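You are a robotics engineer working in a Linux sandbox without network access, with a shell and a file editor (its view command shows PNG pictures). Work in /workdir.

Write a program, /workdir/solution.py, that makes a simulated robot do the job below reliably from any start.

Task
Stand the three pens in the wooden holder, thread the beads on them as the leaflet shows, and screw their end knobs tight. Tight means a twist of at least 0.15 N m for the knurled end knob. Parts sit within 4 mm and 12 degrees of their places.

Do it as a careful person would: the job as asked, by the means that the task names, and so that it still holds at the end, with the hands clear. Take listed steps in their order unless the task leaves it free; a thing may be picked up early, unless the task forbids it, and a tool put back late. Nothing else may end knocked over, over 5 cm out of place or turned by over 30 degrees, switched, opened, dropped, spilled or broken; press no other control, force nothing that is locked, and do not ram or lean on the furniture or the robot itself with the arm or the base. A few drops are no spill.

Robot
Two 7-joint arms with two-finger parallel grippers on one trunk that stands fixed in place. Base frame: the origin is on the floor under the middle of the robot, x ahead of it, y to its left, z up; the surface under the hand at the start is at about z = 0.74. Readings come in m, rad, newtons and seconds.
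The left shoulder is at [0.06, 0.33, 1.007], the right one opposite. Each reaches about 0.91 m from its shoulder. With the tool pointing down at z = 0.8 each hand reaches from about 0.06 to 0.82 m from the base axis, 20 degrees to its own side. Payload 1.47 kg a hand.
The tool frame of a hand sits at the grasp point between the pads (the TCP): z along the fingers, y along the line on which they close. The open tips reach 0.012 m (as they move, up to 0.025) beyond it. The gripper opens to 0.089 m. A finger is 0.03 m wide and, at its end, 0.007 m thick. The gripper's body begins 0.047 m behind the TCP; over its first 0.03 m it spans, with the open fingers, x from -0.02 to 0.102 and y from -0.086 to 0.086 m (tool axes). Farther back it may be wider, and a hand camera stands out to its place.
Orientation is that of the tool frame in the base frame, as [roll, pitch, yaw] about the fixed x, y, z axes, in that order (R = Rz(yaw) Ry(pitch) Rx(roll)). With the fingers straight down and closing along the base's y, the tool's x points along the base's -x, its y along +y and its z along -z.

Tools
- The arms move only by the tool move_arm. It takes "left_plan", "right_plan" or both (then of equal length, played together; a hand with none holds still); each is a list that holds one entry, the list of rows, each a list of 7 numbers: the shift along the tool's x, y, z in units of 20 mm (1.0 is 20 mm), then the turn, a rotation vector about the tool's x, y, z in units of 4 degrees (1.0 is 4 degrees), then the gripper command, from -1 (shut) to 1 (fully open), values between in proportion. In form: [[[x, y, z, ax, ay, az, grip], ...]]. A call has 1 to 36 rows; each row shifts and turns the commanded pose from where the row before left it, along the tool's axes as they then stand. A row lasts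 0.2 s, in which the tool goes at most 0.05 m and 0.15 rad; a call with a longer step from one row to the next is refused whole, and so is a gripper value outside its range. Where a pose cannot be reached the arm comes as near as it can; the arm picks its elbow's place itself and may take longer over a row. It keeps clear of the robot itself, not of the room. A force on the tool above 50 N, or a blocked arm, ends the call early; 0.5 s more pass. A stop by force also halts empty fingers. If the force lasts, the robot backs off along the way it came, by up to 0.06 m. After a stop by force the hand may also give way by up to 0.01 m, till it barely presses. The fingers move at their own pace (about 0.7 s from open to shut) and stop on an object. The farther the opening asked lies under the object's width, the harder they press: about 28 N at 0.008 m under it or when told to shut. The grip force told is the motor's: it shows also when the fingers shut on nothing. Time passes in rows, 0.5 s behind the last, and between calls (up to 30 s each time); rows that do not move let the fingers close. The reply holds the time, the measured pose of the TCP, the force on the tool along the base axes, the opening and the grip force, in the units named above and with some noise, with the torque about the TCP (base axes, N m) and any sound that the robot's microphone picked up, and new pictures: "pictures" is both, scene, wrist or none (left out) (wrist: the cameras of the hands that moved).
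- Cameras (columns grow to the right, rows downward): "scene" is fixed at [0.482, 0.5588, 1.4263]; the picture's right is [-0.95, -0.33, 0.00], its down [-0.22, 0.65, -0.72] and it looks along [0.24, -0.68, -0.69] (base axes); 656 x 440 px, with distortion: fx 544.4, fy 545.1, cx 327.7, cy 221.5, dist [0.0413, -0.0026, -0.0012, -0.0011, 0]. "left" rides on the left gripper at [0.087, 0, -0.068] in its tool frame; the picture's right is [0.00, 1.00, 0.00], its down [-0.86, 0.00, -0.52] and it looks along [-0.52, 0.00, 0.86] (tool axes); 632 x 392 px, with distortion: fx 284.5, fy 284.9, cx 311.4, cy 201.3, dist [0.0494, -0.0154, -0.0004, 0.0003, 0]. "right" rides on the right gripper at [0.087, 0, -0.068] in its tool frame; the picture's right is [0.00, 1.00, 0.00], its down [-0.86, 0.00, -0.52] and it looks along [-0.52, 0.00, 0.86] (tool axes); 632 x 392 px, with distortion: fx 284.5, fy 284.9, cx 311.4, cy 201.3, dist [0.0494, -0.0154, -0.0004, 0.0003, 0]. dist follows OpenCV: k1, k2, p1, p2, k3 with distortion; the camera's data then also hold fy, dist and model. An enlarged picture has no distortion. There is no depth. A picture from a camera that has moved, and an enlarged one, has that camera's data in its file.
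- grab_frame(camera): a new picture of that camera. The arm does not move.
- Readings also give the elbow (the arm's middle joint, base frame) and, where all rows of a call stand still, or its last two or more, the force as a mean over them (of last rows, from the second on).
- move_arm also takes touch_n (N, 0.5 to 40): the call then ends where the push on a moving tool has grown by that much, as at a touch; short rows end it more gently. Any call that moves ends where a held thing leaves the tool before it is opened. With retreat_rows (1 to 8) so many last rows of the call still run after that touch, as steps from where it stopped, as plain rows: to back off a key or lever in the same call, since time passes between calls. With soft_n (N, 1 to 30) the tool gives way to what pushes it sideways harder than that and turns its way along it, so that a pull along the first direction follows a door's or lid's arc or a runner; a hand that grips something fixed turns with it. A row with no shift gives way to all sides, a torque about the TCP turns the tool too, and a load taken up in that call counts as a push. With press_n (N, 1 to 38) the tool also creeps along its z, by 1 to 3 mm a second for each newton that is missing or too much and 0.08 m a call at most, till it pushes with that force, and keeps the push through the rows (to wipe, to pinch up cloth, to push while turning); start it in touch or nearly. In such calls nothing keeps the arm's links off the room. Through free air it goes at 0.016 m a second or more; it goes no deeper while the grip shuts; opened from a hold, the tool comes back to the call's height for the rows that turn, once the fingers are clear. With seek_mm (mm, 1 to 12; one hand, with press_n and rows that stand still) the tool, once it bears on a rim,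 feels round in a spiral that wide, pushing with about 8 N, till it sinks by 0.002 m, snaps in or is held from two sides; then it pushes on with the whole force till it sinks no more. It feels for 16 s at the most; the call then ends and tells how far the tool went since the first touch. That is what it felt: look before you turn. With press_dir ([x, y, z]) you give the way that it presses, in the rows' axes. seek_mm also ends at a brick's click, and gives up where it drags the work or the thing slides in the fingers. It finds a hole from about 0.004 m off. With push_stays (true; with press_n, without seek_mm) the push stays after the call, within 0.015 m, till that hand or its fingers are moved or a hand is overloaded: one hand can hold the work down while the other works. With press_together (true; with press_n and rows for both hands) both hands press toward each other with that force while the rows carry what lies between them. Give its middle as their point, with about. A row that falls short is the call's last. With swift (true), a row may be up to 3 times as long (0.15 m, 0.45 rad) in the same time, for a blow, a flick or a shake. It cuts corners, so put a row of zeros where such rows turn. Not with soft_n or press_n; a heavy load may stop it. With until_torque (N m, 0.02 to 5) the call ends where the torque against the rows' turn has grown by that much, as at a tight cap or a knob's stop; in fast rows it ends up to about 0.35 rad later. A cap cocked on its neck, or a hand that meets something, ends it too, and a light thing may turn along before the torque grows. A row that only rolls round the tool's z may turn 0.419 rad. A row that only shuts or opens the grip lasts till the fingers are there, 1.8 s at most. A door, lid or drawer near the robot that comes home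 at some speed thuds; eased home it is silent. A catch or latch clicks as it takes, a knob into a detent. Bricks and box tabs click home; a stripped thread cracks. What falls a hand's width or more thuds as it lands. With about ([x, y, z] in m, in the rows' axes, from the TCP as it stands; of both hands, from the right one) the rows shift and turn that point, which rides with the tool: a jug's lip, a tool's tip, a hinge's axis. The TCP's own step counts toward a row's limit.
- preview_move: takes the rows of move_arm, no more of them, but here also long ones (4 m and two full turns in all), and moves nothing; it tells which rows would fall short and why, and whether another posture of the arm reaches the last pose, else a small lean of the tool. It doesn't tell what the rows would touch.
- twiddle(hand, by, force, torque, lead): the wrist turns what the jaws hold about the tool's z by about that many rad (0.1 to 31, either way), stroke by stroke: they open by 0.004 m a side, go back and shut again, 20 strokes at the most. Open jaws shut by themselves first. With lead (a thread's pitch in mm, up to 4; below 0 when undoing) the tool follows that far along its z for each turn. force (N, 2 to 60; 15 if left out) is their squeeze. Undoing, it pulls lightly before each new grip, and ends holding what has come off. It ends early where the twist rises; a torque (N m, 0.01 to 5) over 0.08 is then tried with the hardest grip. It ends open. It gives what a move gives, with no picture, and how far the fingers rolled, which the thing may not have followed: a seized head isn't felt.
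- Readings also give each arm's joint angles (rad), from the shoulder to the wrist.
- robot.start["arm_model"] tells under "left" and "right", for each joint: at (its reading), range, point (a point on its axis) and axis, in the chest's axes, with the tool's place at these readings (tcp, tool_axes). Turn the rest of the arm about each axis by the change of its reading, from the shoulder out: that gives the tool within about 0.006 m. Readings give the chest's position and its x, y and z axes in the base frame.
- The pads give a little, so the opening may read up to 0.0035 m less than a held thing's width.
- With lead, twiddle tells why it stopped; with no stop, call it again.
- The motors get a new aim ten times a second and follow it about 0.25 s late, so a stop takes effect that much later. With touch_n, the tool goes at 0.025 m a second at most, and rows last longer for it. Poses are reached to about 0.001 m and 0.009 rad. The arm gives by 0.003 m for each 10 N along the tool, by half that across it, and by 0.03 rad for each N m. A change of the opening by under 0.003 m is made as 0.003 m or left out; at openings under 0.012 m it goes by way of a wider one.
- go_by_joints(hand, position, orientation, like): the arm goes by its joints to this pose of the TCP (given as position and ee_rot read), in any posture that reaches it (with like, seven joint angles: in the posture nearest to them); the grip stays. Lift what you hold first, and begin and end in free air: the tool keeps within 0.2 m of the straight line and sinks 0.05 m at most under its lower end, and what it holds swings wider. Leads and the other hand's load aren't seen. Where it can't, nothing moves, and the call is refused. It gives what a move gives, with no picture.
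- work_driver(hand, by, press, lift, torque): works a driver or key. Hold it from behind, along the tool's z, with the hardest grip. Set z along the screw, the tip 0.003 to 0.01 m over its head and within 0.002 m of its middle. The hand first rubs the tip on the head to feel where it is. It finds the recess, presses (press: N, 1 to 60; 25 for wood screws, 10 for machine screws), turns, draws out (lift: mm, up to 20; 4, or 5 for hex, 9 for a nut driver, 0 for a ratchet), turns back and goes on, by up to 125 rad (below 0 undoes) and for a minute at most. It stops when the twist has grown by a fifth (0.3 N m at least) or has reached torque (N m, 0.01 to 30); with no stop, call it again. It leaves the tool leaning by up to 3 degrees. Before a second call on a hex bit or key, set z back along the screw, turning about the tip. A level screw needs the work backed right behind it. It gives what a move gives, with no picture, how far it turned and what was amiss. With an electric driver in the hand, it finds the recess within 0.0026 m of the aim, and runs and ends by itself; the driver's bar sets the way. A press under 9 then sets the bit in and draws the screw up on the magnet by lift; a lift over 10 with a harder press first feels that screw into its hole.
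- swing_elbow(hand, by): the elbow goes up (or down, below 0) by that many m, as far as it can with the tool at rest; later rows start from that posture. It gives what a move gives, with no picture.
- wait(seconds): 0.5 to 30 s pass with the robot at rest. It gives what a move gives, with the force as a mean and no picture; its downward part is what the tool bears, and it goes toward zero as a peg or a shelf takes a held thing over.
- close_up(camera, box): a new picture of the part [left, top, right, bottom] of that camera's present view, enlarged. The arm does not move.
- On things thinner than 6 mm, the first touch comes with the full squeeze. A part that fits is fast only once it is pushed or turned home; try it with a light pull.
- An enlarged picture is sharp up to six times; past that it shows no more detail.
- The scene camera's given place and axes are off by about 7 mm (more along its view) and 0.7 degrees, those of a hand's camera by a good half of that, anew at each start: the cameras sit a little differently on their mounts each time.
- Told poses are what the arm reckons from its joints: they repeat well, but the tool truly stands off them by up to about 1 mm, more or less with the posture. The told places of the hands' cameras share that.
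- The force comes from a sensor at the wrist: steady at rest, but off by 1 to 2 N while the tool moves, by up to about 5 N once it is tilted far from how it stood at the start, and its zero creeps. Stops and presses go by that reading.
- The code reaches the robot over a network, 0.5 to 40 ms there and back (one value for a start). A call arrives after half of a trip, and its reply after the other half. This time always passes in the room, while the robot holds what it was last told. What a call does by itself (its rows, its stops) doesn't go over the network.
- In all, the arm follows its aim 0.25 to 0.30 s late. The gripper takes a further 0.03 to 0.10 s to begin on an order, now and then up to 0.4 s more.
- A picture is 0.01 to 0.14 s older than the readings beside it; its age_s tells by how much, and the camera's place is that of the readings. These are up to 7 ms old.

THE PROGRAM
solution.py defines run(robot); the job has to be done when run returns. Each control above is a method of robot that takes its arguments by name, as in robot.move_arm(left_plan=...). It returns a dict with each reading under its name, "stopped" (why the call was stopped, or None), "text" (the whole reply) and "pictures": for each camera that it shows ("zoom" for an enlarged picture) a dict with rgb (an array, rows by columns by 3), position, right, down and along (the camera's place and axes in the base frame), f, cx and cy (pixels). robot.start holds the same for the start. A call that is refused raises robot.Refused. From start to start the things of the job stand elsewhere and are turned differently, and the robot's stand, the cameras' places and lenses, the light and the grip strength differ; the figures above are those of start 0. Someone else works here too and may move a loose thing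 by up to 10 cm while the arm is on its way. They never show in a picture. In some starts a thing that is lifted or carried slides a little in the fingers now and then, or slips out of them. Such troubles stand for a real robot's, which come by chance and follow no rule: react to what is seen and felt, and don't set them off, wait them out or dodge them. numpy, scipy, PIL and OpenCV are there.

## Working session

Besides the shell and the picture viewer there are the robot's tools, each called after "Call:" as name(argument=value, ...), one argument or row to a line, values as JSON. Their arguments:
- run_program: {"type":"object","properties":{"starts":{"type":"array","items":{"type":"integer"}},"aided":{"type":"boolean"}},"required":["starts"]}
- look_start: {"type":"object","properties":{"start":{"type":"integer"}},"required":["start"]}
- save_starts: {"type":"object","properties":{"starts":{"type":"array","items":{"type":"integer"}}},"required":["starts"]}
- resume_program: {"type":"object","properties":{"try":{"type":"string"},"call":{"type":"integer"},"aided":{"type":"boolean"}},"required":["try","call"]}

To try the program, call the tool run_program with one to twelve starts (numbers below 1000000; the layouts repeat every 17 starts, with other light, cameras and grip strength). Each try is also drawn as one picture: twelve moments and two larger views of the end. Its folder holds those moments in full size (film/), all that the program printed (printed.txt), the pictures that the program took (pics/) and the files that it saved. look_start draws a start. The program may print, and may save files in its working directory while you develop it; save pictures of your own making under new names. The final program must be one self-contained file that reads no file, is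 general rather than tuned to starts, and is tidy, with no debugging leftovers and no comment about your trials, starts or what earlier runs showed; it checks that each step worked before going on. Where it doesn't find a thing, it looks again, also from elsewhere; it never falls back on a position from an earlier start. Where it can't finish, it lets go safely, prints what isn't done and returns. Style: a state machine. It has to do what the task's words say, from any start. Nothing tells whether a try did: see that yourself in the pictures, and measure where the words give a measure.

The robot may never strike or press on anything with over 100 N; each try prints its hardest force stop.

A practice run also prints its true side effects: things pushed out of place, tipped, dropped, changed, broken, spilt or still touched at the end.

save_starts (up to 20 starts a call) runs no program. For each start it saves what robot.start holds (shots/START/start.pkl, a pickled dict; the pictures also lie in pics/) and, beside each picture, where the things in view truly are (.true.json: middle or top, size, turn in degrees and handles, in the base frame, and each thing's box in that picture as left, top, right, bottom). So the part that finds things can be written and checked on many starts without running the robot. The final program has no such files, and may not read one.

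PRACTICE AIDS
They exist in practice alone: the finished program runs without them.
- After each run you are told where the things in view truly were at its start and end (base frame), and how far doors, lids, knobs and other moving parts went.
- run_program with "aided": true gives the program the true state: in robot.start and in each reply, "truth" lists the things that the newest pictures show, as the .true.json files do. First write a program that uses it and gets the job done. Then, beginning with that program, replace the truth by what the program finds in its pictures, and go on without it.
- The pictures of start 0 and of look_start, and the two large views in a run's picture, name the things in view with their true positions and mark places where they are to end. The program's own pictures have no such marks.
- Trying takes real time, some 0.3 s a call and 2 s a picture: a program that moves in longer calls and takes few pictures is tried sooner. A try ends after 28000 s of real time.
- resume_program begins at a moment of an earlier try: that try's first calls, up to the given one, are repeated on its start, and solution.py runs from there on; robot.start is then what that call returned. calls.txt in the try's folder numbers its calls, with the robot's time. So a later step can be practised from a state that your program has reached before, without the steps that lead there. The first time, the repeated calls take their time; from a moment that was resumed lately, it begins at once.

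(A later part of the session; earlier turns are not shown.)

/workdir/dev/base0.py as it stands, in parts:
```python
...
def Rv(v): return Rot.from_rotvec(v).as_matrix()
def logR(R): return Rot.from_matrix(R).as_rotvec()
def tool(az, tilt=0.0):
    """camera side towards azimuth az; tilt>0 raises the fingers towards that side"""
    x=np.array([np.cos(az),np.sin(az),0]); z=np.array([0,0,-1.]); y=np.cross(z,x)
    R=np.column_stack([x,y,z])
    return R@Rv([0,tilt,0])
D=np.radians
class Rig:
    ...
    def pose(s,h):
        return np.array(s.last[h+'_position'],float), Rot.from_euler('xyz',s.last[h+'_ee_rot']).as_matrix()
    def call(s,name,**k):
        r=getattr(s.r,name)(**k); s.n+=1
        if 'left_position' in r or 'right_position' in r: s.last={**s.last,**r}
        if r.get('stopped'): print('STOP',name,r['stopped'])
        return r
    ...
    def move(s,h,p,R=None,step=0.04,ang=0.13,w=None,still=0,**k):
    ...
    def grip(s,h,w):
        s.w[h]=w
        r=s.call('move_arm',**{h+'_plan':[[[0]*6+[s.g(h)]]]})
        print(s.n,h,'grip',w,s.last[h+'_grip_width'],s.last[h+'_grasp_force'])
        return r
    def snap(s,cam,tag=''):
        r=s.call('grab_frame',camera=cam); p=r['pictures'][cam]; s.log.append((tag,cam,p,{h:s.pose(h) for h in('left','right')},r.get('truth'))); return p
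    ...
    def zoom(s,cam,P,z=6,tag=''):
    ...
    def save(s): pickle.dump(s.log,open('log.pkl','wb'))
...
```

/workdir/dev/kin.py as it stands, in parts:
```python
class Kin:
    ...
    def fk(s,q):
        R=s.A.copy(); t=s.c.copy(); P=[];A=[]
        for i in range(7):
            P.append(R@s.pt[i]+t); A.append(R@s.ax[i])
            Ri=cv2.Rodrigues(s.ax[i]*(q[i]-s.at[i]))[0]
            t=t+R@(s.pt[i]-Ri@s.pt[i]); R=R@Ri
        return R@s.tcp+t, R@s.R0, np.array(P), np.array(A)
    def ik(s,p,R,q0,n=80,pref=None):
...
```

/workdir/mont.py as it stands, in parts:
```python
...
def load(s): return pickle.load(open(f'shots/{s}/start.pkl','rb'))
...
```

View /workdir/v/a.png

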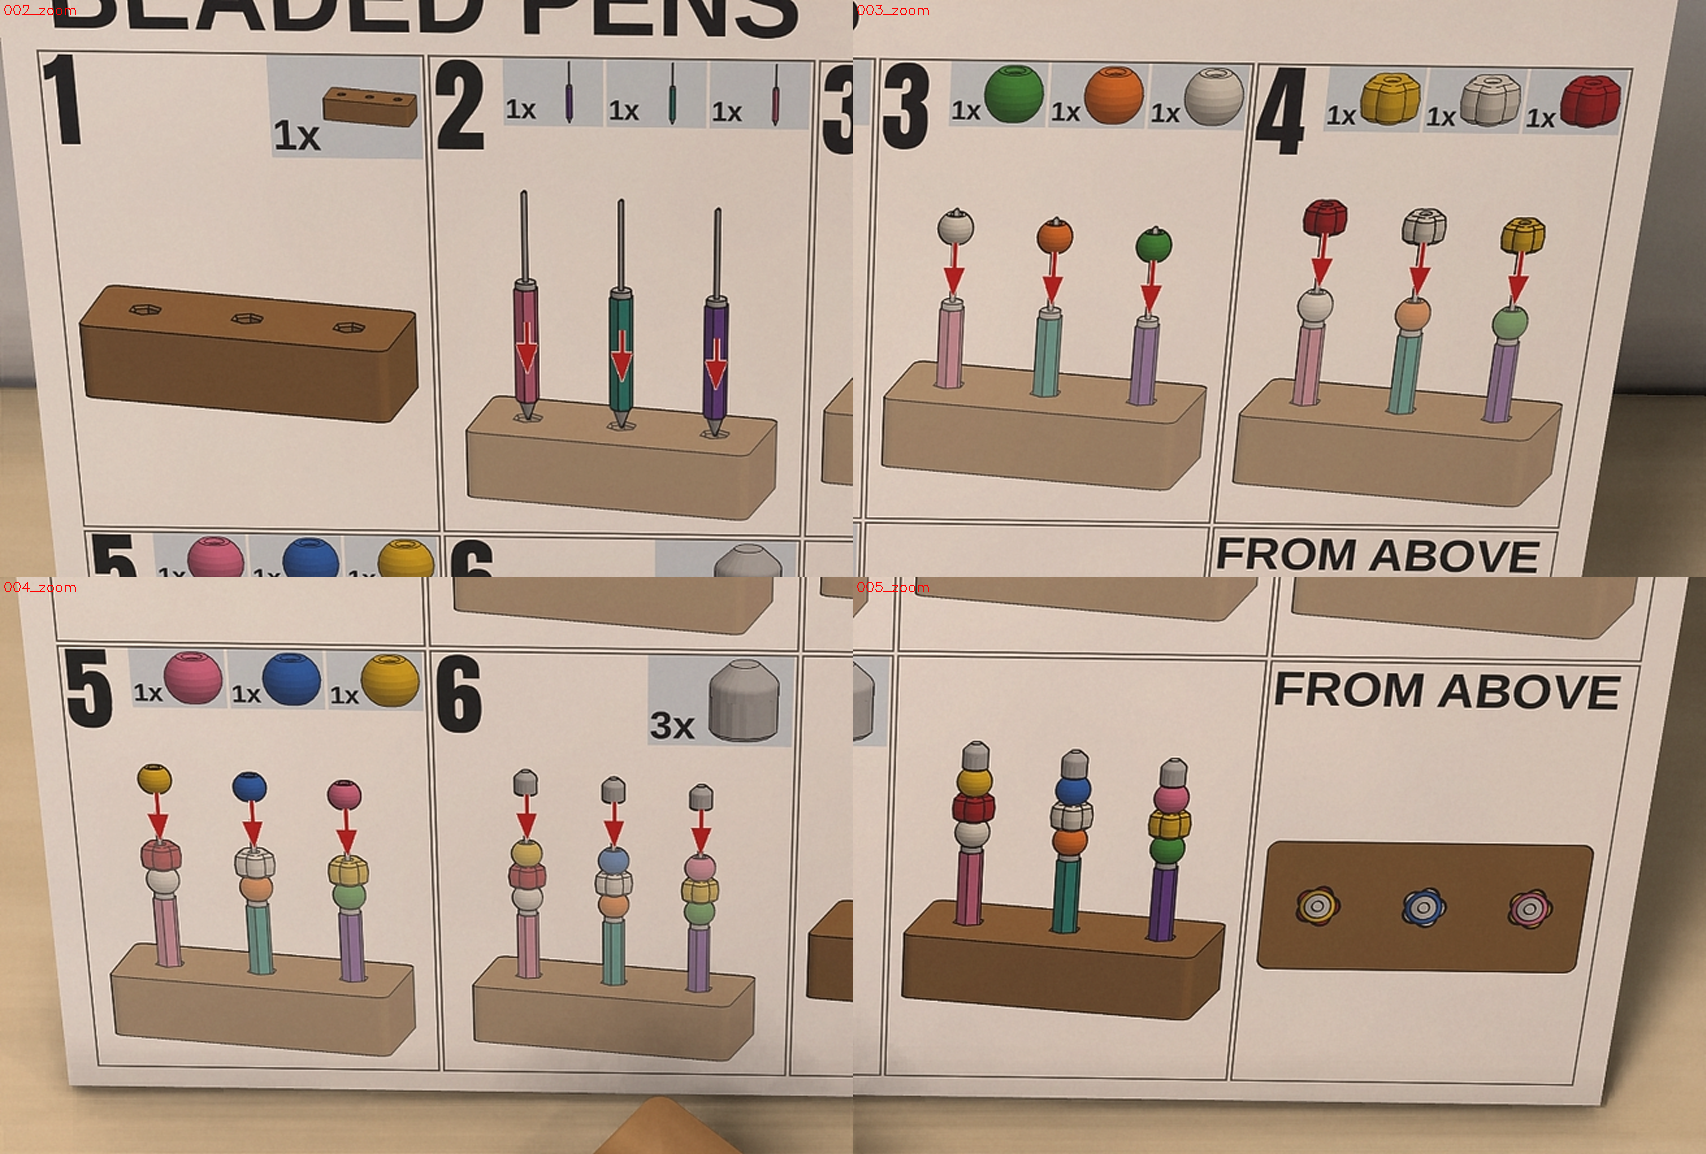

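```bash
cd /workdir && ls runs/003_start4/pics/*.png | tr '\n' ' '; cat runs/003_start4/calls.txt | tail -8; cat > tilelog.py <<'EOF'
import sys, pickle, numpy as np, cv2
from PIL import Image
# usage: tilelog.py run cols scale idx...
run,cols,sc=sys.argv[1],int(sys.argv[2]),float(sys.argv[3])
L=pickle.load(open(run+'/log.pkl','rb'))
idx=[int(a) for a in sys.argv[4:]] or range(len(L))
ims=[]
for i in idx:
    im=L[i][2]['rgb']
    im=np.clip(im.astype(float)*min(2.5,225/np.percentile(im,99)),0,255).astype(np.uint8)
    if sc!=1: im=cv2.resize(im,None,fx=sc,fy=sc,interpolation=cv2.INTER_AREA if sc<1 else cv2.INTER_CUBIC)
    cv2.putText(im,f'{i} {L[i][0]} {L[i][1]}',(3,14),0,0.45,(255,0,0),1)
    ims.append(im)
H=max(i.shape[0] for i in ims);W=max(i.shape[1] for i in ims)
ims=[np.pad(i,((0,H-i.shape[0]),(0,W-i.shape[1]),(0,0))) for i in ims]
while len(ims)%cols: ims.append(np.zeros_like(ims[0]))
Image.fromarray(np.vstack([np.hstack(ims[i:i+cols]) for i in range(0,len(ims),cols)])).save('v/a.png')
EOF
python3 tilelog.py runs/003_start4 3 1 10 11 12 14 15 17
```

```text
runs/003_start4/pics/000_left.png runs/003_start4/pics/000_right.png runs/003_start4/pics/000_scene.png runs/003_start4/pics/003_left.png runs/003_start4/pics/006_left.png runs/003_start4/pics/007_zoom.png runs/003_start4/pics/008_zoom.png runs/003_start4/pics/009_zoom.png runs/003_start4/pics/010_zoom.png runs/003_start4/pics/012_zoom.png runs/003_start4/pics/014_left.png runs/003_start4/pics/015_zoom.png runs/003_start4/pics/017_left.png runs/003_start4/pics/021_right.png runs/003_start4/pics/022_zoom.png runs/003_start4/pics/023_zoom.png runs/003_start4/pics/028_right.png runs/003_start4/pics/029_zoom.png runs/003_start4/pics/030_zoom.png runs/003_start4/pics/034_right.png runs/003_start4/pics/035_scene.png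 24 21.2 s move_arm
25 21.2 s grab_frame
26 21.3 s close_up
27 21.3 s close_up
28 25.8 s move_arm
29 26.5 s move_arm
30 26.6 s grab_frame
31 26.6 s grab_frame
```

View /workdir/v/a.png

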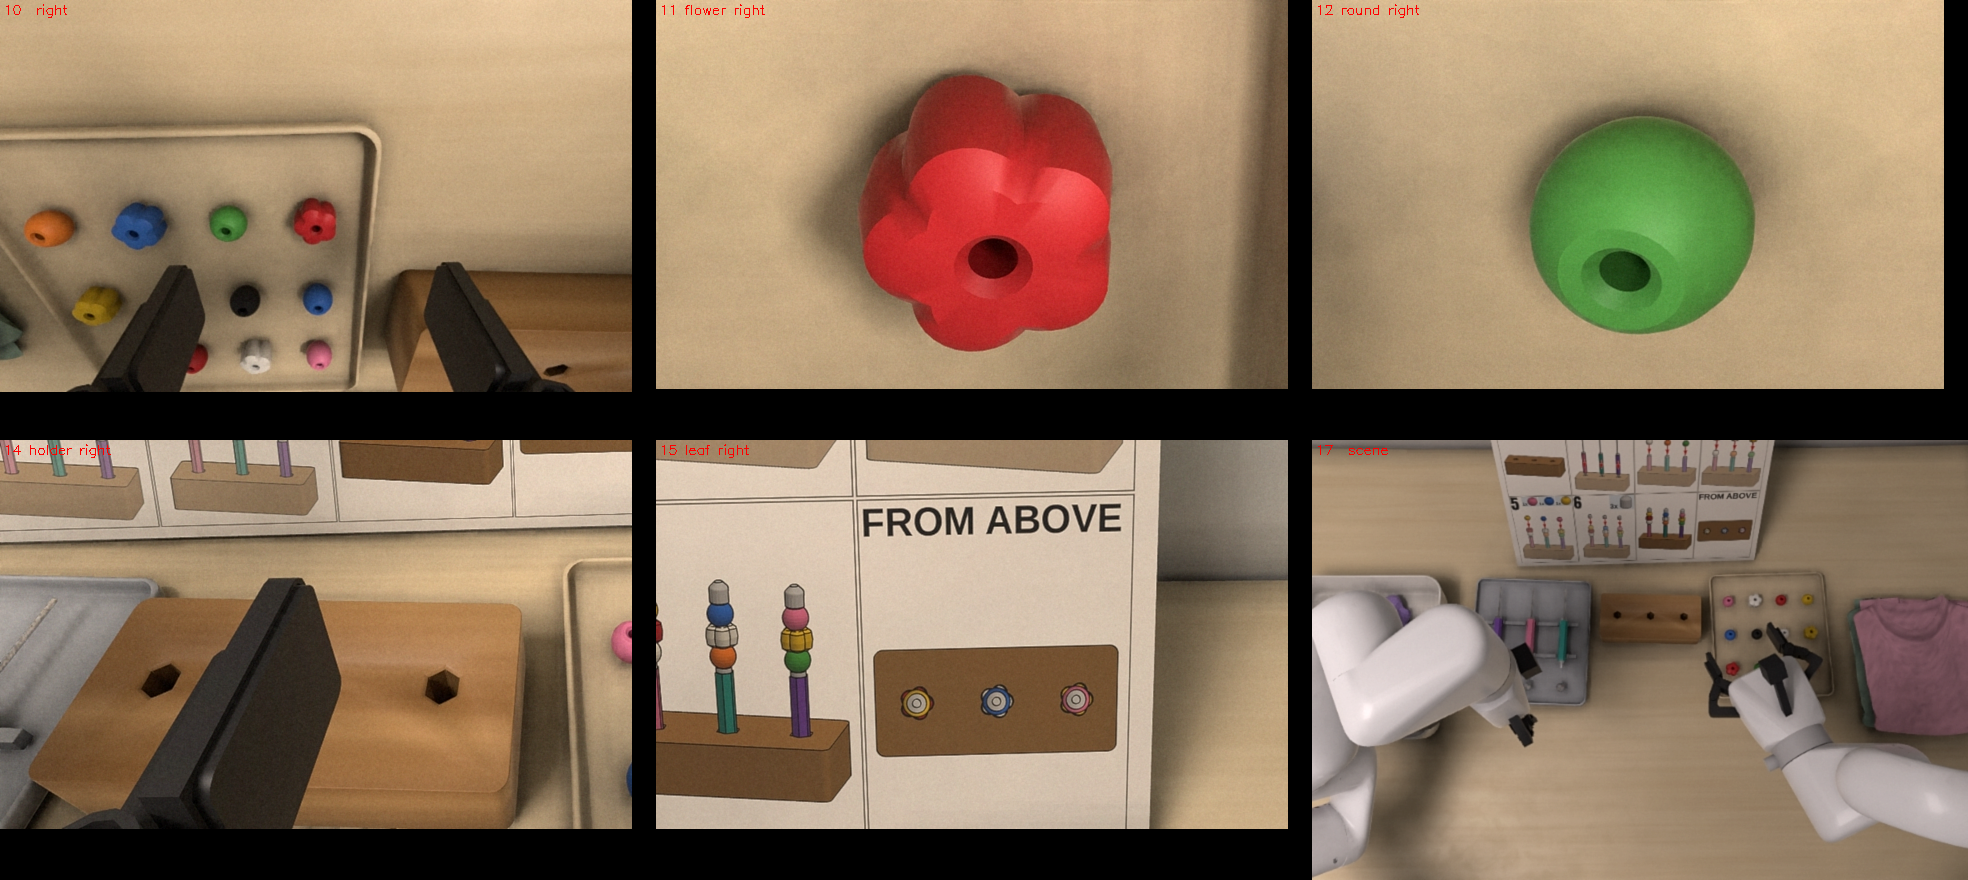

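```bash
cd /workdir && cat >> dev/kin.py <<'EOF'
    def best(s,p,R,qnow,side,tries=24,seed=0):
        rng=np.random.default_rng(seed); out=[]
        for t in range(tries):
            q0=np.array(qnow,float) if t==0 else np.array([rng.uniform(-1,1.5),rng.uniform(0,1),rng.uniform(-1,1),rng.uniform(1,2.4),rng.uniform(-3,3),rng.uniform(0.5,2),rng.uniform(-3,3)])
            q,e=s.ik(p,R,q0)
            if e>2e-4: continue
            P=s.fk(q)[2]
            margin=np.minimum(q-s.rng[:,0],s.rng[:,1]-q).min()
            c=0.1*np.abs(q-qnow).sum()+3*max(0,0.4-margin)-3*(P[3][2]-1.2)-3*min(P[4][2],0.95)+5*max(0,0.25-side*P[3][1])+2*max(0,0.4-abs(q[5]))
            out.append((c,q))
        out.sort(key=lambda a:a[0]); return out[0][1] if out else None
def goj(g,h,p,R):
    K=Kin(g.r.start,h); p=np.array(p,float)
    q=K.best(p,R,np.array(g.last[h+'_joint angles']),1 if h=='left' else -1)
    try:
        r=g.call('go_by_joints',hand=h,position=[float(v) for v in p],orientation=[float(v) for v in Rot.from_matrix(R).as_euler('xyz')],like=[float(v) for v in q])
    except g.r.Refused as e:
        print('REFUSED',e,q); return
    p1,R1=g.pose(h)
    print(g.n,h,'goj',p,'err',(p1-p)*1000,np.degrees(logR(R.T@R1)),'want',q,'q',g.last[h+'_joint angles'],g.last['clock'])
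    return r
EOF
cat > dev/e2.py <<'EOF'
def run(robot):
    g=Rig(robot)
    r=goj(g,'left',[0.55,0.226,0.90],tool(0)); print(r['text'])
    g.snap('left')
    g.move('left',[0.625,0.226,0.80],tool(0))
    g.snap('left')
    g.zoom('left',[0.65,0.226,0.758],1.7,'pen')
    g.zoom('left',[0.59,0.226,0.758],6,'tip')
    g.zoom('left',[0.665,0.226,0.758],5,'collar')
    g.zoom('left',[0.715,0.226,0.758],6,'rodend')
    g.move('left',[0.548,0.23,0.80],tool(0))
    g.zoom('left',[0.548,0.23,0.752],6,'knob')
    g.move('left',[0.58,0.15,0.86],tool(0))
    g.move('left',[0.60,0.076,0.84],tool(0))
    g.snap('left')
    g.zoom('left',[0.664,0.076,0.782],6,'hole')
    g.move('left',[0.5,0.15,0.95],tool(0))
    g.grip('left',0.014)
    g.snap('left')
    goj(g,'left',[0.62,0.12,0.95],tool(0,D(90)))
    goj(g,'right',[0.5,-0.12,1.0],tool(D(90),D(30)))
    g.snap('right'); g.snap('scene')
    goj(g,'right',[0.52,-0.15,0.90],tool(D(90),D(70)))
    g.snap('right'); g.zoom('right',[0.5,0.12,0.95],1.5,'hand'); g.zoom('right',[0.6,0.12,0.95],4,'finger'); g.snap('scene')
    g.save()
EOF
cat dev/base0.py dev/kin.py dev/e2.py > solution.py
```

```text
(no output)
```

Call:
run_program(
  starts=[4],
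)

```text
start 4: the program ran to its end; ended at 21 s after 26 calls; force stops 0; side effects: none; picture: runs/004_start4/film.png
truly, at the start (base frame, m): wooden pen holder middle [0.662, 0.021, 0.761], turned 88.0 degrees; pink bead pen middle [0.65, 0.226, 0.758], turned -2.0 degrees; white round bead middle [0.637, -0.208, 0.752], turned -89.0 degrees; red flower bead middle [0.575, -0.118, 0.752], turned -89.0 degrees; yellow round bead middle [0.697, -0.253, 0.752], turned -89.0 degrees; teal bead pen middle [0.648, 0.17, 0.758], turned -2.0 degrees; orange round bead middle [0.577, -0.255, 0.752], turned -89.0 degrees; white flower bead middle [0.696, -0.162, 0.752], turned -89.0 degrees; blue round bead middle [0.635, -0.116, 0.752], turned -89.0 degrees; purple bead pen middle [0.652, 0.282, 0.758], turned -2.0 degrees; green round bead middle [0.576, -0.163, 0.752], turned -89.0 degrees; yellow flower bead middle [0.637, -0.255, 0.752], turned -89.0 degrees; pink round bead middle [0.695, -0.115, 0.752], turned -89.0 degrees; knurled end knob middle [0.55, 0.286, 0.752], turned 88.0 degrees; knurled end knob middle [0.548, 0.23, 0.752], turned 88.0 degrees; knurled end knob middle [0.546, 0.174, 0.752], turned 88.0 degrees
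truly, at the end (base frame, m): wooden pen holder middle [0.662, 0.021, 0.761], turned 88.0 degrees; pink bead pen middle [0.65, 0.226, 0.758], turned -2.0 degrees; white round bead middle [0.637, -0.208, 0.752], turned -89.0 degrees; red flower bead middle [0.575, -0.118, 0.752], turned -89.0 degrees; yellow round bead middle [0.697, -0.253, 0.752], turned -89.0 degrees; teal bead pen middle [0.648, 0.17, 0.758], turned -2.0 degrees; white flower bead middle [0.696, -0.162, 0.752], turned -89.0 degrees; blue round bead middle [0.635, -0.116, 0.752], turned -89.0 degrees; purple bead pen middle [0.652, 0.282, 0.758], turned -2.0 degrees; green round bead middle [0.576, -0.163, 0.752], turned -89.0 degrees; yellow flower bead middle [0.637, -0.255, 0.752], turned -89.0 degrees; pink round bead middle [0.695, -0.115, 0.752], turned -89.0 degrees; knurled end knob middle [0.55, 0.286, 0.752], turned 88.0 degrees; knurled end knob middle [0.548, 0.23, 0.752], turned 88.0 degrees; knurled end knob middle [0.546, 0.174, 0.752], turned 88.0 degrees; blue flower bead middle [0.577, -0.21, 0.752], turned -89.0 degrees
944, 0.168] 4.1
clock: 4.1
left_position: [0.5501, 0.2261, 0.9001]
left_ee_rot: [3.14, 0.002, -0.002]
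left_contact_force: [0.1, 0.1, -0.1]
left_ft_torque: [-0.02, 0.01, 0.0]
left_grip_width: 0.0888
left_grasp_force: 0.0
left_joint angles: [0.428, 0.182, -0.23, 2.025, 0.052, 0.944, 0.168]
left_elbow: [0.1591, 0.2982, 1.2858]
right_position: [0.4087, -0.2173, 1.0484]
right_ee_rot: [3.141, 0.002, -3.141]
right_contact_force: [-0.2, -0.2, -0.1]
right_ft_torque: [0.03, -0.03, 0.0]
right_grip_width: 0.0888
right_grasp_force: 0.1
right_joint angles: [1.37, -0.616, -0.803, 2.162, -0.433, 1.449, -2.417]
right_elbow: [0.069, -0.474, 1.267]
chest position: [-0.0, -0.0001, 1.0069]
chest axes: [[1.0, 0.0, 0.0], [0.0, 1.0, 0.0], [0.0, 0.0, 1.0]]
3 left -> [0.625 0.226 0.8  ] err mm [ 1.   0.2 -0.1] deg [ 0.0336 -0.1147 -0.401 ] q [0.354, 0.564, -0.195, 1.78, 0.145, 0.812, 0.094] F [-0.2, 0.1, -0.1]
5 zoom pen 486.1
6 zoom tip 1702.7
7 zoom collar 1428.0
8 zoom rodend 1733.2
9 left -> [0.548 0.23  0.8  ] err mm [-1.3  0.5 -0.2] deg [0.0233 0.0573 0.0573] q [0.403, 0.344, -0.206, 2.131, 0.11, 0.674, 0.122] F [0.2, 0.2, -0.6]
10 zoom knob 1698.8
11 left -> [0.58 0.15 0.86] err mm [ 0.1  0.4 -0.3] deg [0.0233 0.     0.0573] q [0.522, 0.389, -0.209, 1.861, 0.101, 0.901, 0.262] F [0.0, 0.3, -0.4]
12 left -> [0.6   0.076 0.84 ] err mm [ 0.2 -0.2  0.1] deg [0.0913 0.     0.0573] q [0.578, 0.564, -0.166, 1.648, 0.106, 0.941, 0.372] F [-0.1, 0.5, -0.3]
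14 zoom hole 1721.2
15 left -> [0.5  0.15 0.95] err mm [-0.7 -0.9  0.8] deg [0.0233 0.     0.0573] q [0.588, 0.035, -0.199, 2.049, 0.007, 1.058, 0.382] F [-0.1, 0.0, 0.0]
16 left grip 0.014 0.0139 0.1
18 left goj [0.62 0.12 0.95] err [ 0.3 -0.3  0.1] [ 0.1485 -0.0023 -0.0114] want [-0.1881  0.3304  0.7369  2.3755 -2.6     1.2293  2.6908] q [-0.169, 0.33, 0.721, 2.372, -2.592, 1.23, 2.688] 17.3
19 right goj [ 0.5  -0.12  1.  ] err [ 0.3 -0.3 -0.4] [ 0.2122 -0.3203  0.1896] want [ 1.2675 -0.1172 -0.9878  2.1142  0.4872  0.9973 -1.5433] q [1.211, -0.099, -0.937, 2.107, 0.501, 1.011, -1.552] 19.2
22 right goj [ 0.52 -0.15  0.9 ] err [-0.2 -0.5  0. ] [-0.0454 -0.0988  0.1338] want [ 0.6146  0.4457 -0.7666  2.1496  1.4675  1.5918 -2.5144] q [0.564, 0.424, -0.707, 2.152, 1.449, 1.562, -2.51] 21.2
24 zoom hand 432.2
25 zoom finger 1155.2
```

```bash
cd /workdir && python3 tilelog.py runs/004_start4 3 1 2 3 4 5 6 8 9 10 11 12 13 14
```

```text
(no output)
```

View /workdir/v/a.png

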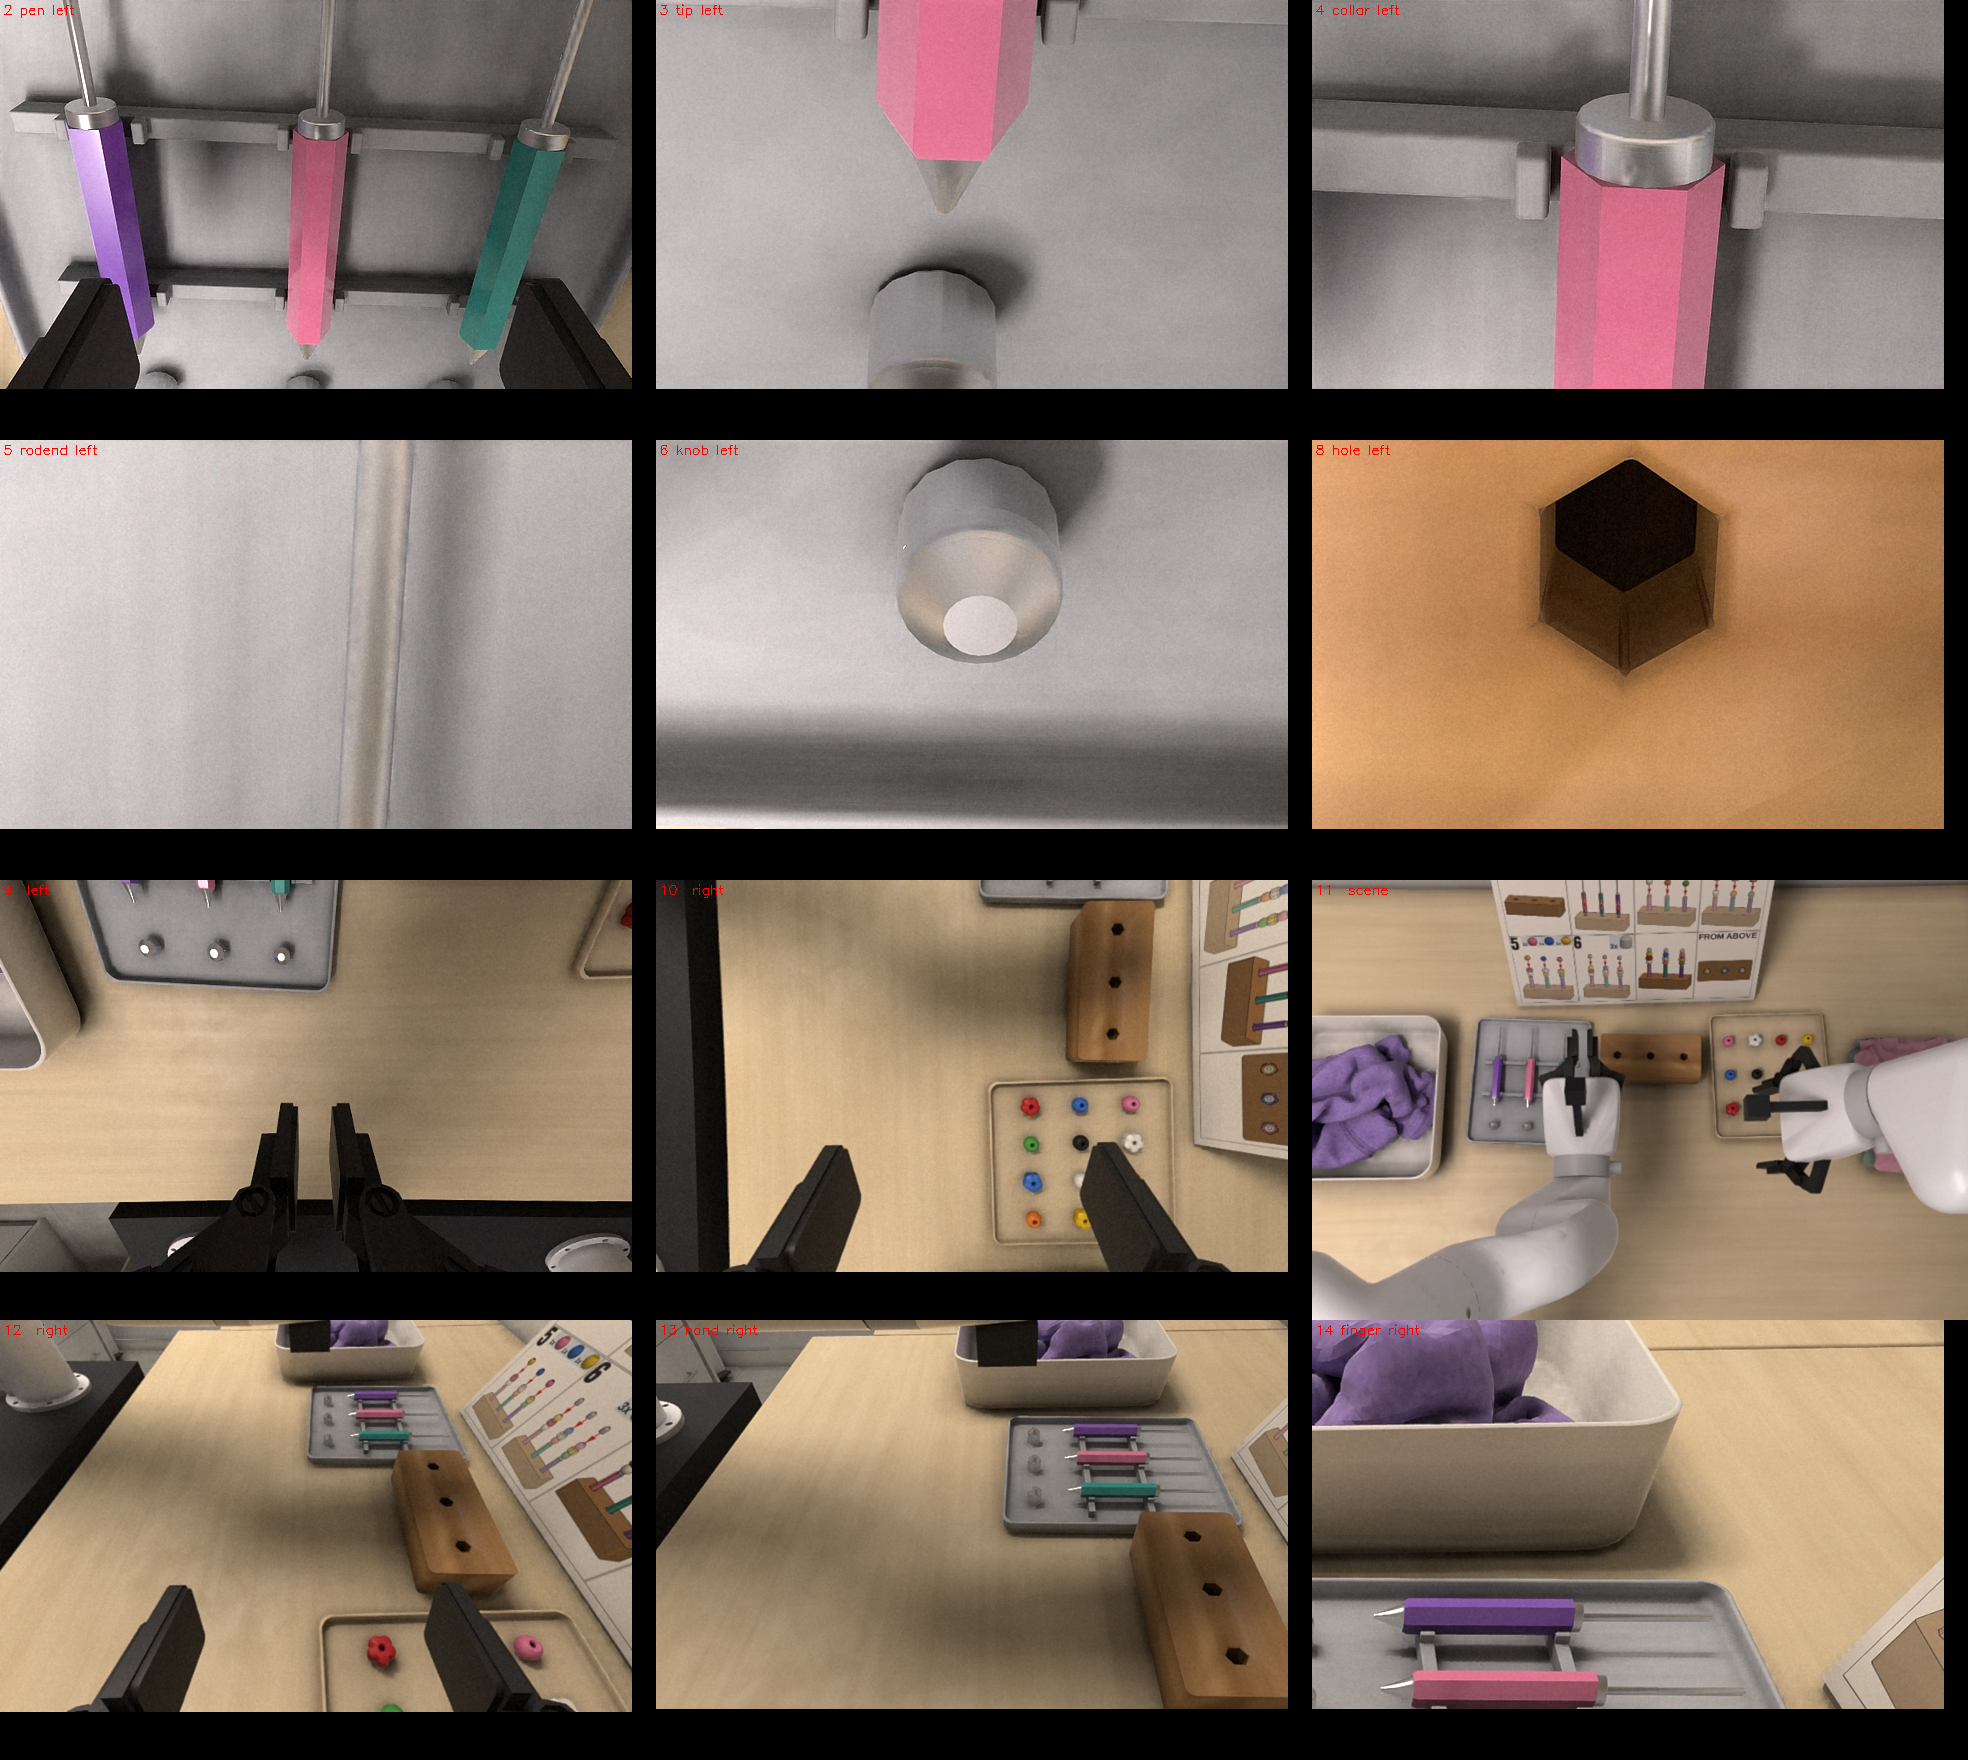

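```bash
cd /workdir && cat > dev/e3.py <<'EOF'
def tr(g,name):
    r=g.call('grab_frame',camera='scene')
    t=[t for t in r['truth'] if t['name']==name]; print(t); return t
def run(robot):
    g=Rig(robot)
    goj(g,'right',[0.662,0.021,0.88],tool(D(88)))
    g.move('right',[0.662,0.021,0.778],step=0.02)
    r=g.grip('right',0.0); print(r['text'])
    g.move('right',[0.662,0.021,0.788],step=0.005,still=3)
    g.move('right',[0.48,0.0,0.788],tool(D(90)),step=0.02,still=3)
    g.move('right',[0.48,0.0,0.778],step=0.003,still=3)
    g.grip('right',0.089)
    g.move('right',[0.48,0.0,0.88])
    goj(g,'right',[0.50,-0.22,0.83],tool(D(90),D(80)))
    tr(g,'wooden pen holder')
    a=D(-2); u=np.array([np.cos(a),np.sin(a),0]); c=np.array([0.65,0.226,0.758])
    P=c-0.014*u
    goj(g,'left',P+[0,0,0.1],tool(a))
    g.grip('left',0.03)
    g.move('left',P+[0,0,0.016],step=0.02)
    g.snap('left','open')
    g.grip('left',0.0)
    g.snap('left','shut')
    g.move('left',P+[0,0,0.1],step=0.02,still=3)
    g.zoom('left',P+[0,0,0.084],2,'held')
    tr(g,'pink bead pen')
    goj(g,'left',[0.48-0.016*0.866,0.055+0.008,0.92],tool(D(-30),D(89.5)))
    g.snap('left'); g.snap('scene')
    g.move('left',[0.48-0.016*0.866,0.055+0.008,0.85],step=0.02)
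    g.snap('left'); g.snap('right'); g.snap('scene')
    g.zoom('right',[0.48,0.055,0.80],3,'side')
    g.zoom('left',[0.48,0.055,0.80],3,'top')
    tr(g,'pink bead pen')
    g.save()
EOF
cat dev/base0.py dev/kin.py dev/e3.py > solution.py
```

```text
(no output)
```

Call:
run_program(
  starts=[4],
  aided=true,
)

```text
start 4: the program ran to its end; ended at 32 s after 29 calls; force stops 0; side effects: beading pen pink is still touched; picture: runs/005_start4/film.png
truly, at the start (base frame, m): wooden pen holder middle [0.662, 0.021, 0.761], turned 88.0 degrees; pink bead pen middle [0.65, 0.226, 0.758], turned -2.0 degrees; white round bead middle [0.637, -0.208, 0.752], turned -89.0 degrees; red flower bead middle [0.575, -0.118, 0.752], turned -89.0 degrees; yellow round bead middle [0.697, -0.253, 0.752], turned -89.0 degrees; teal bead pen middle [0.648, 0.17, 0.758], turned -2.0 degrees; orange round bead middle [0.577, -0.255, 0.752], turned -89.0 degrees; white flower bead middle [0.696, -0.162, 0.752], turned -89.0 degrees; blue round bead middle [0.635, -0.116, 0.752], turned -89.0 degrees; purple bead pen middle [0.652, 0.282, 0.758], turned -2.0 degrees; green round bead middle [0.576, -0.163, 0.752], turned -89.0 degrees; yellow flower bead middle [0.637, -0.255, 0.752], turned -89.0 degrees; pink round bead middle [0.695, -0.115, 0.752], turned -89.0 degrees; knurled end knob middle [0.55, 0.286, 0.752], turned 88.0 degrees; knurled end knob middle [0.548, 0.23, 0.752], turned 88.0 degrees; knurled end knob middle [0.546, 0.174, 0.752], turned 88.0 degrees
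truly, at the end (base frame, m): wooden pen holder middle [0.48, 0.0, 0.761], turned 90.0 degrees; pink bead pen middle [0.48, 0.062, 0.834], turned -97.0 degrees; white round bead middle [0.637, -0.208, 0.752], turned -89.0 degrees; red flower bead middle [0.575, -0.118, 0.752], turned -89.0 degrees; yellow round bead middle [0.697, -0.253, 0.752], turned -89.0 degrees; teal bead pen middle [0.648, 0.17, 0.758], turned -2.0 degrees; orange round bead middle [0.577, -0.255, 0.752], turned -89.0 degrees; white flower bead middle [0.696, -0.162, 0.752], turned -89.0 degrees; blue round bead middle [0.635, -0.116, 0.752], turned -89.0 degrees; purple bead pen middle [0.652, 0.282, 0.758], turned -2.0 degrees; green round bead middle [0.576, -0.163, 0.752], turned -89.0 degrees; yellow flower bead middle [0.637, -0.255, 0.752], turned -89.0 degrees; pink round bead middle [0.695, -0.115, 0.752], turned -89.0 degrees; knurled end knob middle [0.55, 0.286, 0.752], turned 88.0 degrees; knurled end knob middle [0.548, 0.23, 0.752], turned 88.0 degrees; knurled end knob middle [0.546, 0.174, 0.752], turned 88.0 degrees
orque: [0.15, 0.08, 0.08]
right_grip_width: 0.0748
right_grasp_force: 28.2
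right_joint angles: [0.286, 1.098, 0.478, 0.979, -0.466, 1.155, -0.815]
right_elbow: [0.3239, -0.227, 1.0989]
right joints allow a turn about the tool's z of: [4.189, -2.269]
chest position: [-0.0, -0.0001, 1.0069]
chest axes: [[1.0, 0.0, 0.0], [0.0, 1.0, 0.0], [0.0, 0.0, 1.0]]
4 right -> [0.662 0.021 0.788] err mm [-0.2 -0.7 -0.4] deg [0. 0. 0.] q [0.284, 1.084, 0.482, 0.977, -0.461, 1.173, -0.819] F [0.1, -0.1, -3.9]
5 right -> [0.48  0.    0.788] err mm [ 0.5 -0.5  0.2] deg [ 0.3206  0.1141 -0.1839] q [0.113, 0.55, 0.592, 1.957, -0.428, 0.764, -0.621] F [0.3, 0.0, -3.8]
6 right -> [0.48  0.    0.778] err mm [-0.2 -0.1  0.1] deg [-0.1146  0.      0.    ] q [0.126, 0.569, 0.578, 1.96, -0.443, 0.745, -0.609] F [0.1, 0.1, -3.1]
7 right grip 0.089 0.0888 0.0
8 right -> [0.48 0.   0.88] err mm [-0.8  0.2  0. ] deg [0. 0. 0.] q [0.052, 0.382, 0.679, 1.902, -0.286, 0.958, -0.71] F [0.0, 0.1, -0.3]
9 right goj [ 0.5  -0.22  0.83] err [-0.2 -0.4  0.1] [ 0.0758  0.1012 -0.1892] want [-0.6938  0.6566  0.4409  2.1127  1.0729  1.3265 -2.6434] q [-0.696, 0.66, 0.443, 2.11, 1.068, 1.328, -2.646] 17.9
[{'name': 'wooden pen holder', 'centre': [0.48, 0.0, 0.761], 'size': [0.17, 0.075, 0.042], 'yaw': 90.0, 'tilt': 0, 'foot_top_z': [0.74, 0.782]}]
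11 left goj [0.636  0.2265 0.858 ] err [ 0.1915  0.3114 -0.1   ] [-0.206  -0.1144 -0.1094] want [ 0.3447  0.5022 -0.1978  1.6935  0.1159  0.9575  0.0686] q [0.332, 0.503, -0.185, 1.691, 0.112, 0.958, 0.072] 21.9
12 left grip 0.03 0.0295 0.1
13 left -> [0.636  0.2265 0.774 ] err mm [0.3915 0.0114 0.6   ] deg [0. 0. 0.] q [0.316, 0.637, -0.159, 1.737, 0.14, 0.778, 0.052] F [0.1, 0.2, 0.3]
15 left grip 0.0 0.0137 28.2
17 left -> [0.636  0.2265 0.858 ] err mm [-0.0085 -0.1886  0.    ] deg [0. 0. 0.] q [0.323, 0.501, -0.175, 1.691, 0.106, 0.96, 0.075] F [-0.1, 0.1, 0.0]
18 zoom held 573.5
[{'name': 'pink bead pen', 'centre': [0.651, 0.225, 0.842], 'size': [0.012, 0.014, 0.14], 'yaw': -92.0, 'tilt': 90, 'foot_top_z': [0.836, 0.848]}]
REFUSED it found no way there; nothing moved [ 2.0883  0.1737 -1.4071  2.7934 -2.9753  1.2195 -3.0243]
22 left -> [0.4661 0.063  0.85  ] err mm [-0.144 -0.2   -0.1  ] deg [0. 0. 0.] q [0.634, 0.209, -0.054, 2.143, 0.021, 0.789, 0.532] F [0.2, -0.1, -0.4]
26 zoom side 858.6
27 zoom top 849.2
[{'name': 'pink bead pen', 'centre': [0.48, 0.062, 0.834], 'size': [0.012, 0.014, 0.14], 'yaw': -97.0, 'tilt': 90, 'foot_top_z': [0.828, 0.84]}]
```

```bash
cd /workdir && cat > dev/k2.py <<'EOF'
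exec(open('dev/base0.py').read()); exec(open('dev/kin.py').read())
st=pickle.load(open('shots/4/start.pkl','rb'))
K={h:Kin(st,h) for h in('left','right')}
def follow(k,q,wps):
    q=np.array(q,float); worst=9; 
    for p1,R1 in wps:
        p0,R0=k.fk(q)[:2]; rv=logR(R0.T@R1)
        for t in np.linspace(0,1,25)[1:]:
            q,e=k.ik(p0+t*(np.array(p1)-p0),R0@Rv(rv*t),q)
            if e>1e-3: return q,-1
            worst=min(worst,np.minimum(q-k.rng[:,0],k.rng[:,1]-q).min())
    return q,worst
q0=[0.323, 0.501, -0.175, 1.691, 0.106, 0.96, 0.075]
for az in (-30,-45,-60,-75,-90,-120):
  for P in ([0.48,0.0],[0.55,0.0]):
    q,w=follow(K['left'],q0,[([0.52,0.15,0.88],tool(D(az))),([*P,0.90],tool(D(az),D(90))),([*P,0.805],tool(D(az),D(90)))])
    print(az,P,q,round(w,2),K['left'].fk(q)[2][3:5].ravel())
q0=[0.113, 0.55, 0.592, 1.957, -0.428, 0.764, -0.621]
for az in (45,60,75,90,120):
    q,w=follow(K['right'],q0,[([0.45,-0.1,0.88],tool(D(az))),([0.45,-0.1,0.85],tool(D(az),D(60))),([0.48-0.07*np.cos(D(az)),-0.07*np.sin(D(az)),0.772],tool(D(az),D(60)))])
    print(az,q,round(w,2),K['right'].fk(q)[2][3:5].ravel())
EOF
python3 dev/k2.py
```

```text
-30 [0.48, 0.0] [-0.0545  1.0723  0.8803  2.4629  0.0049 -1.6281 -0.7451] -1 [0.335  0.3045 1.1177 0.2393 0.0867 0.8594]
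-30 [0.55, 0.0] [ 0.0472  1.3522  0.6425  2.0576 -0.2547 -1.597  -0.6561] 0.06 [0.3532 0.2847 1.0295 0.3131 0.0832 0.7446]
-45 [0.48, 0.0] [ 0.5489  0.1345  0.0083  2.6045  2.8796  1.0486 -3.0243] -1 [0.1375 0.2819 1.2902 0.3119 0.1731 1.0055]
-45 [0.55, 0.0] [ 0.6126  0.6609 -0.1288  2.3329  2.8653  1.4459 -3.0243] 0.03 [0.2445 0.2084 1.2063 0.3692 0.1682 0.8804]
-60 [0.48, 0.0] [ 0.5666  0.6204 -0.1625  2.4576  2.5312  1.5676 -3.0243] 0.03 [0.2437 0.2231 1.2152 0.3489 0.2093 0.8804]
-60 [0.55, 0.0] [ 0.2576  0.6989  0.0683  2.2243  2.3879  1.3795 -3.0243] 0.03 [0.28   0.2683 1.1975 0.4189 0.2093 0.8804]
-75 [0.48, 0.0] [ 0.1254  0.6768  0.1383  2.2928  2.0489  1.4117 -3.0243] 0.03 [0.2812 0.2948 1.2028 0.4076 0.2361 0.8805]
-75 [0.55, 0.0] [-0.0107  0.7921  0.259   2.0561  1.9454  1.2805 -2.927 ] 0.13 [0.3042 0.3191 1.1766 0.4705 0.2342 0.8792]
-90 [0.48, 0.0] [-0.033   0.7723  0.2521  2.1045  1.6681  1.3626 -2.8839] 0.17 [0.301  0.3248 1.1814 0.4606 0.2468 0.8784]
-90 [0.55, 0.0] [-0.1071  0.9063  0.3339  1.8528  1.5627  1.2906 -2.7436] 0.31 [0.3214 0.3408 1.1486 0.5205 0.2468 0.875 ]
-120 [0.48, 0.0] [-0.1086  1.0416  0.3839  1.6159  1.0365  1.5225 -2.5378] 0.52 [0.3378 0.3405 1.1129 0.566  0.2353 0.8675]
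-120 [0.55, 0.0] [-0.1004  1.2422  0.4289  1.2396  0.9554  1.594  -2.3591] 0.7 [0.3533 0.3376 1.0563 0.627  0.2405 0.8588]
45 [ 0.1483  0.12    0.3473  2.6476  2.7665  0.6736 -3.0243] -1 [ 0.1407 -0.3     1.2919  0.3106 -0.1952  1.003 ]
60 [ 0.0284  0.3483  0.3711  2.5322  2.3826  0.7525 -3.0243] 0.03 [ 0.2055 -0.3069  1.2656  0.3494 -0.2086  0.9607]
75 [-0.194   0.4504  0.4883  2.4049  1.8643  0.7267 -2.8519] 0.2 [ 0.231  -0.3385  1.2505  0.3951 -0.2333  0.9584]
90 [-0.3524  0.5927  0.5948  2.2425  1.338   0.7393 -2.6302] 0.42 [ 0.2578 -0.3714  1.2256  0.4428 -0.2506  0.9527]
120 [-0.3974  0.9543  0.7064  1.7439  0.4669  1.0601 -2.2363] 0.76 [ 0.3151 -0.4001  1.1437  0.5584 -0.2552  0.936 ]
```

```bash
cd /workdir && cat > dev/e4.py <<'EOF'
def tr(g,name):
    r=g.call('grab_frame',camera='scene')
    t=[t for t in r['truth'] if t['name']==name]; print([(x['centre'],x['yaw'],x['tilt']) for x in t]); return t
def run(robot):
    g=Rig(robot)
    W=np.array([0.46,0.0,0]); psi=D(30); ax=np.array([np.cos(psi),np.sin(psi),0])
    goj(g,'right',[0.662,0.021,0.88],tool(D(88)))
    g.move('right',[0.662,0.021,0.778],step=0.02,still=2)
    r=g.grip('right',0.0)
    g.move('right',[0.662,0.021,0.785],step=0.005)
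    g.move('right',[0.55,0.021,0.785],step=0.02)
    g.move('right',W+[0,0,0.785],tool(psi),step=0.02,still=3)
    g.move('right',W+[0,0,0.778],step=0.003,still=3)
    g.grip('right',0.089)
    g.move('right',W+[0,0,0.88])
    g.move('right',[0.40,-0.25,0.9],tool(D(80)))
    g.move('right',[0.42,-0.2,0.83],tool(D(75),D(80)))
    tr(g,'wooden pen holder')
    a=D(-2); u=np.array([np.cos(a),np.sin(a),0]); c=np.array([0.65,0.226,0.758]); b=D(10)
    P=c-0.016*u; R=tool(a,-b); off=0.015
    goj(g,'left',P-R[:,2]*0.1,R)
    g.grip('left',0.03)
    g.move('left',P-R[:,2]*off,step=0.02,still=2)
    g.snap('left','open')
    g.grip('left',0.0)
    g.move('left',P+[0,0,0.06],step=0.02,still=3)
    g.zoom('left',P+[0,0,0.045],1.5,'held')
    g.move('left',[0.50,0.15,0.88],tool(D(-90)))
    Hh=W+0.055*ax; R=tool(D(-90),D(90)-b); Q=Hh-R[:,2]*off
    g.move('left',Q+[0,0,0.90],R)
    g.move('left',Q+[0,0.04,0.86],R,still=3)
    g.snap('left','before'); g.snap('right'); g.snap('scene')
    g.move('left',Q+[0,0,0.845],step=0.02,still=3)
    g.move('left',Q+[0,0,0.845],step=0.02,still=3)
    g.snap('left'); g.zoom('right',Hh+[0,0,0.80],3,'side')
    for z in (0.835,0.828,0.824,0.82,0.816,0.812,0.808,0.804,0.80):
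        r=g.move('left',Q+[0,0,z],step=0.002,touch_n=6,still=2)
        if r['stopped']: print(r['text'][:600]); break
    g.snap('right'); tr(g,'pink bead pen')
    g.grip('left',0.035)
    g.move('left',g.pose('left')[0]+[0,0.07,0.02],step=0.02)
    tr(g,'pink bead pen'); tr(g,'wooden pen holder')
    g.zoom('right',Hh+[0,0,0.83],2,'standing')
    g.move('left',[0.45,0.2,0.95],tool(D(-90)))
    g.save()
EOF
cat dev/base0.py dev/kin.py dev/e4.py > solution.py
```

```text
(no output)
```

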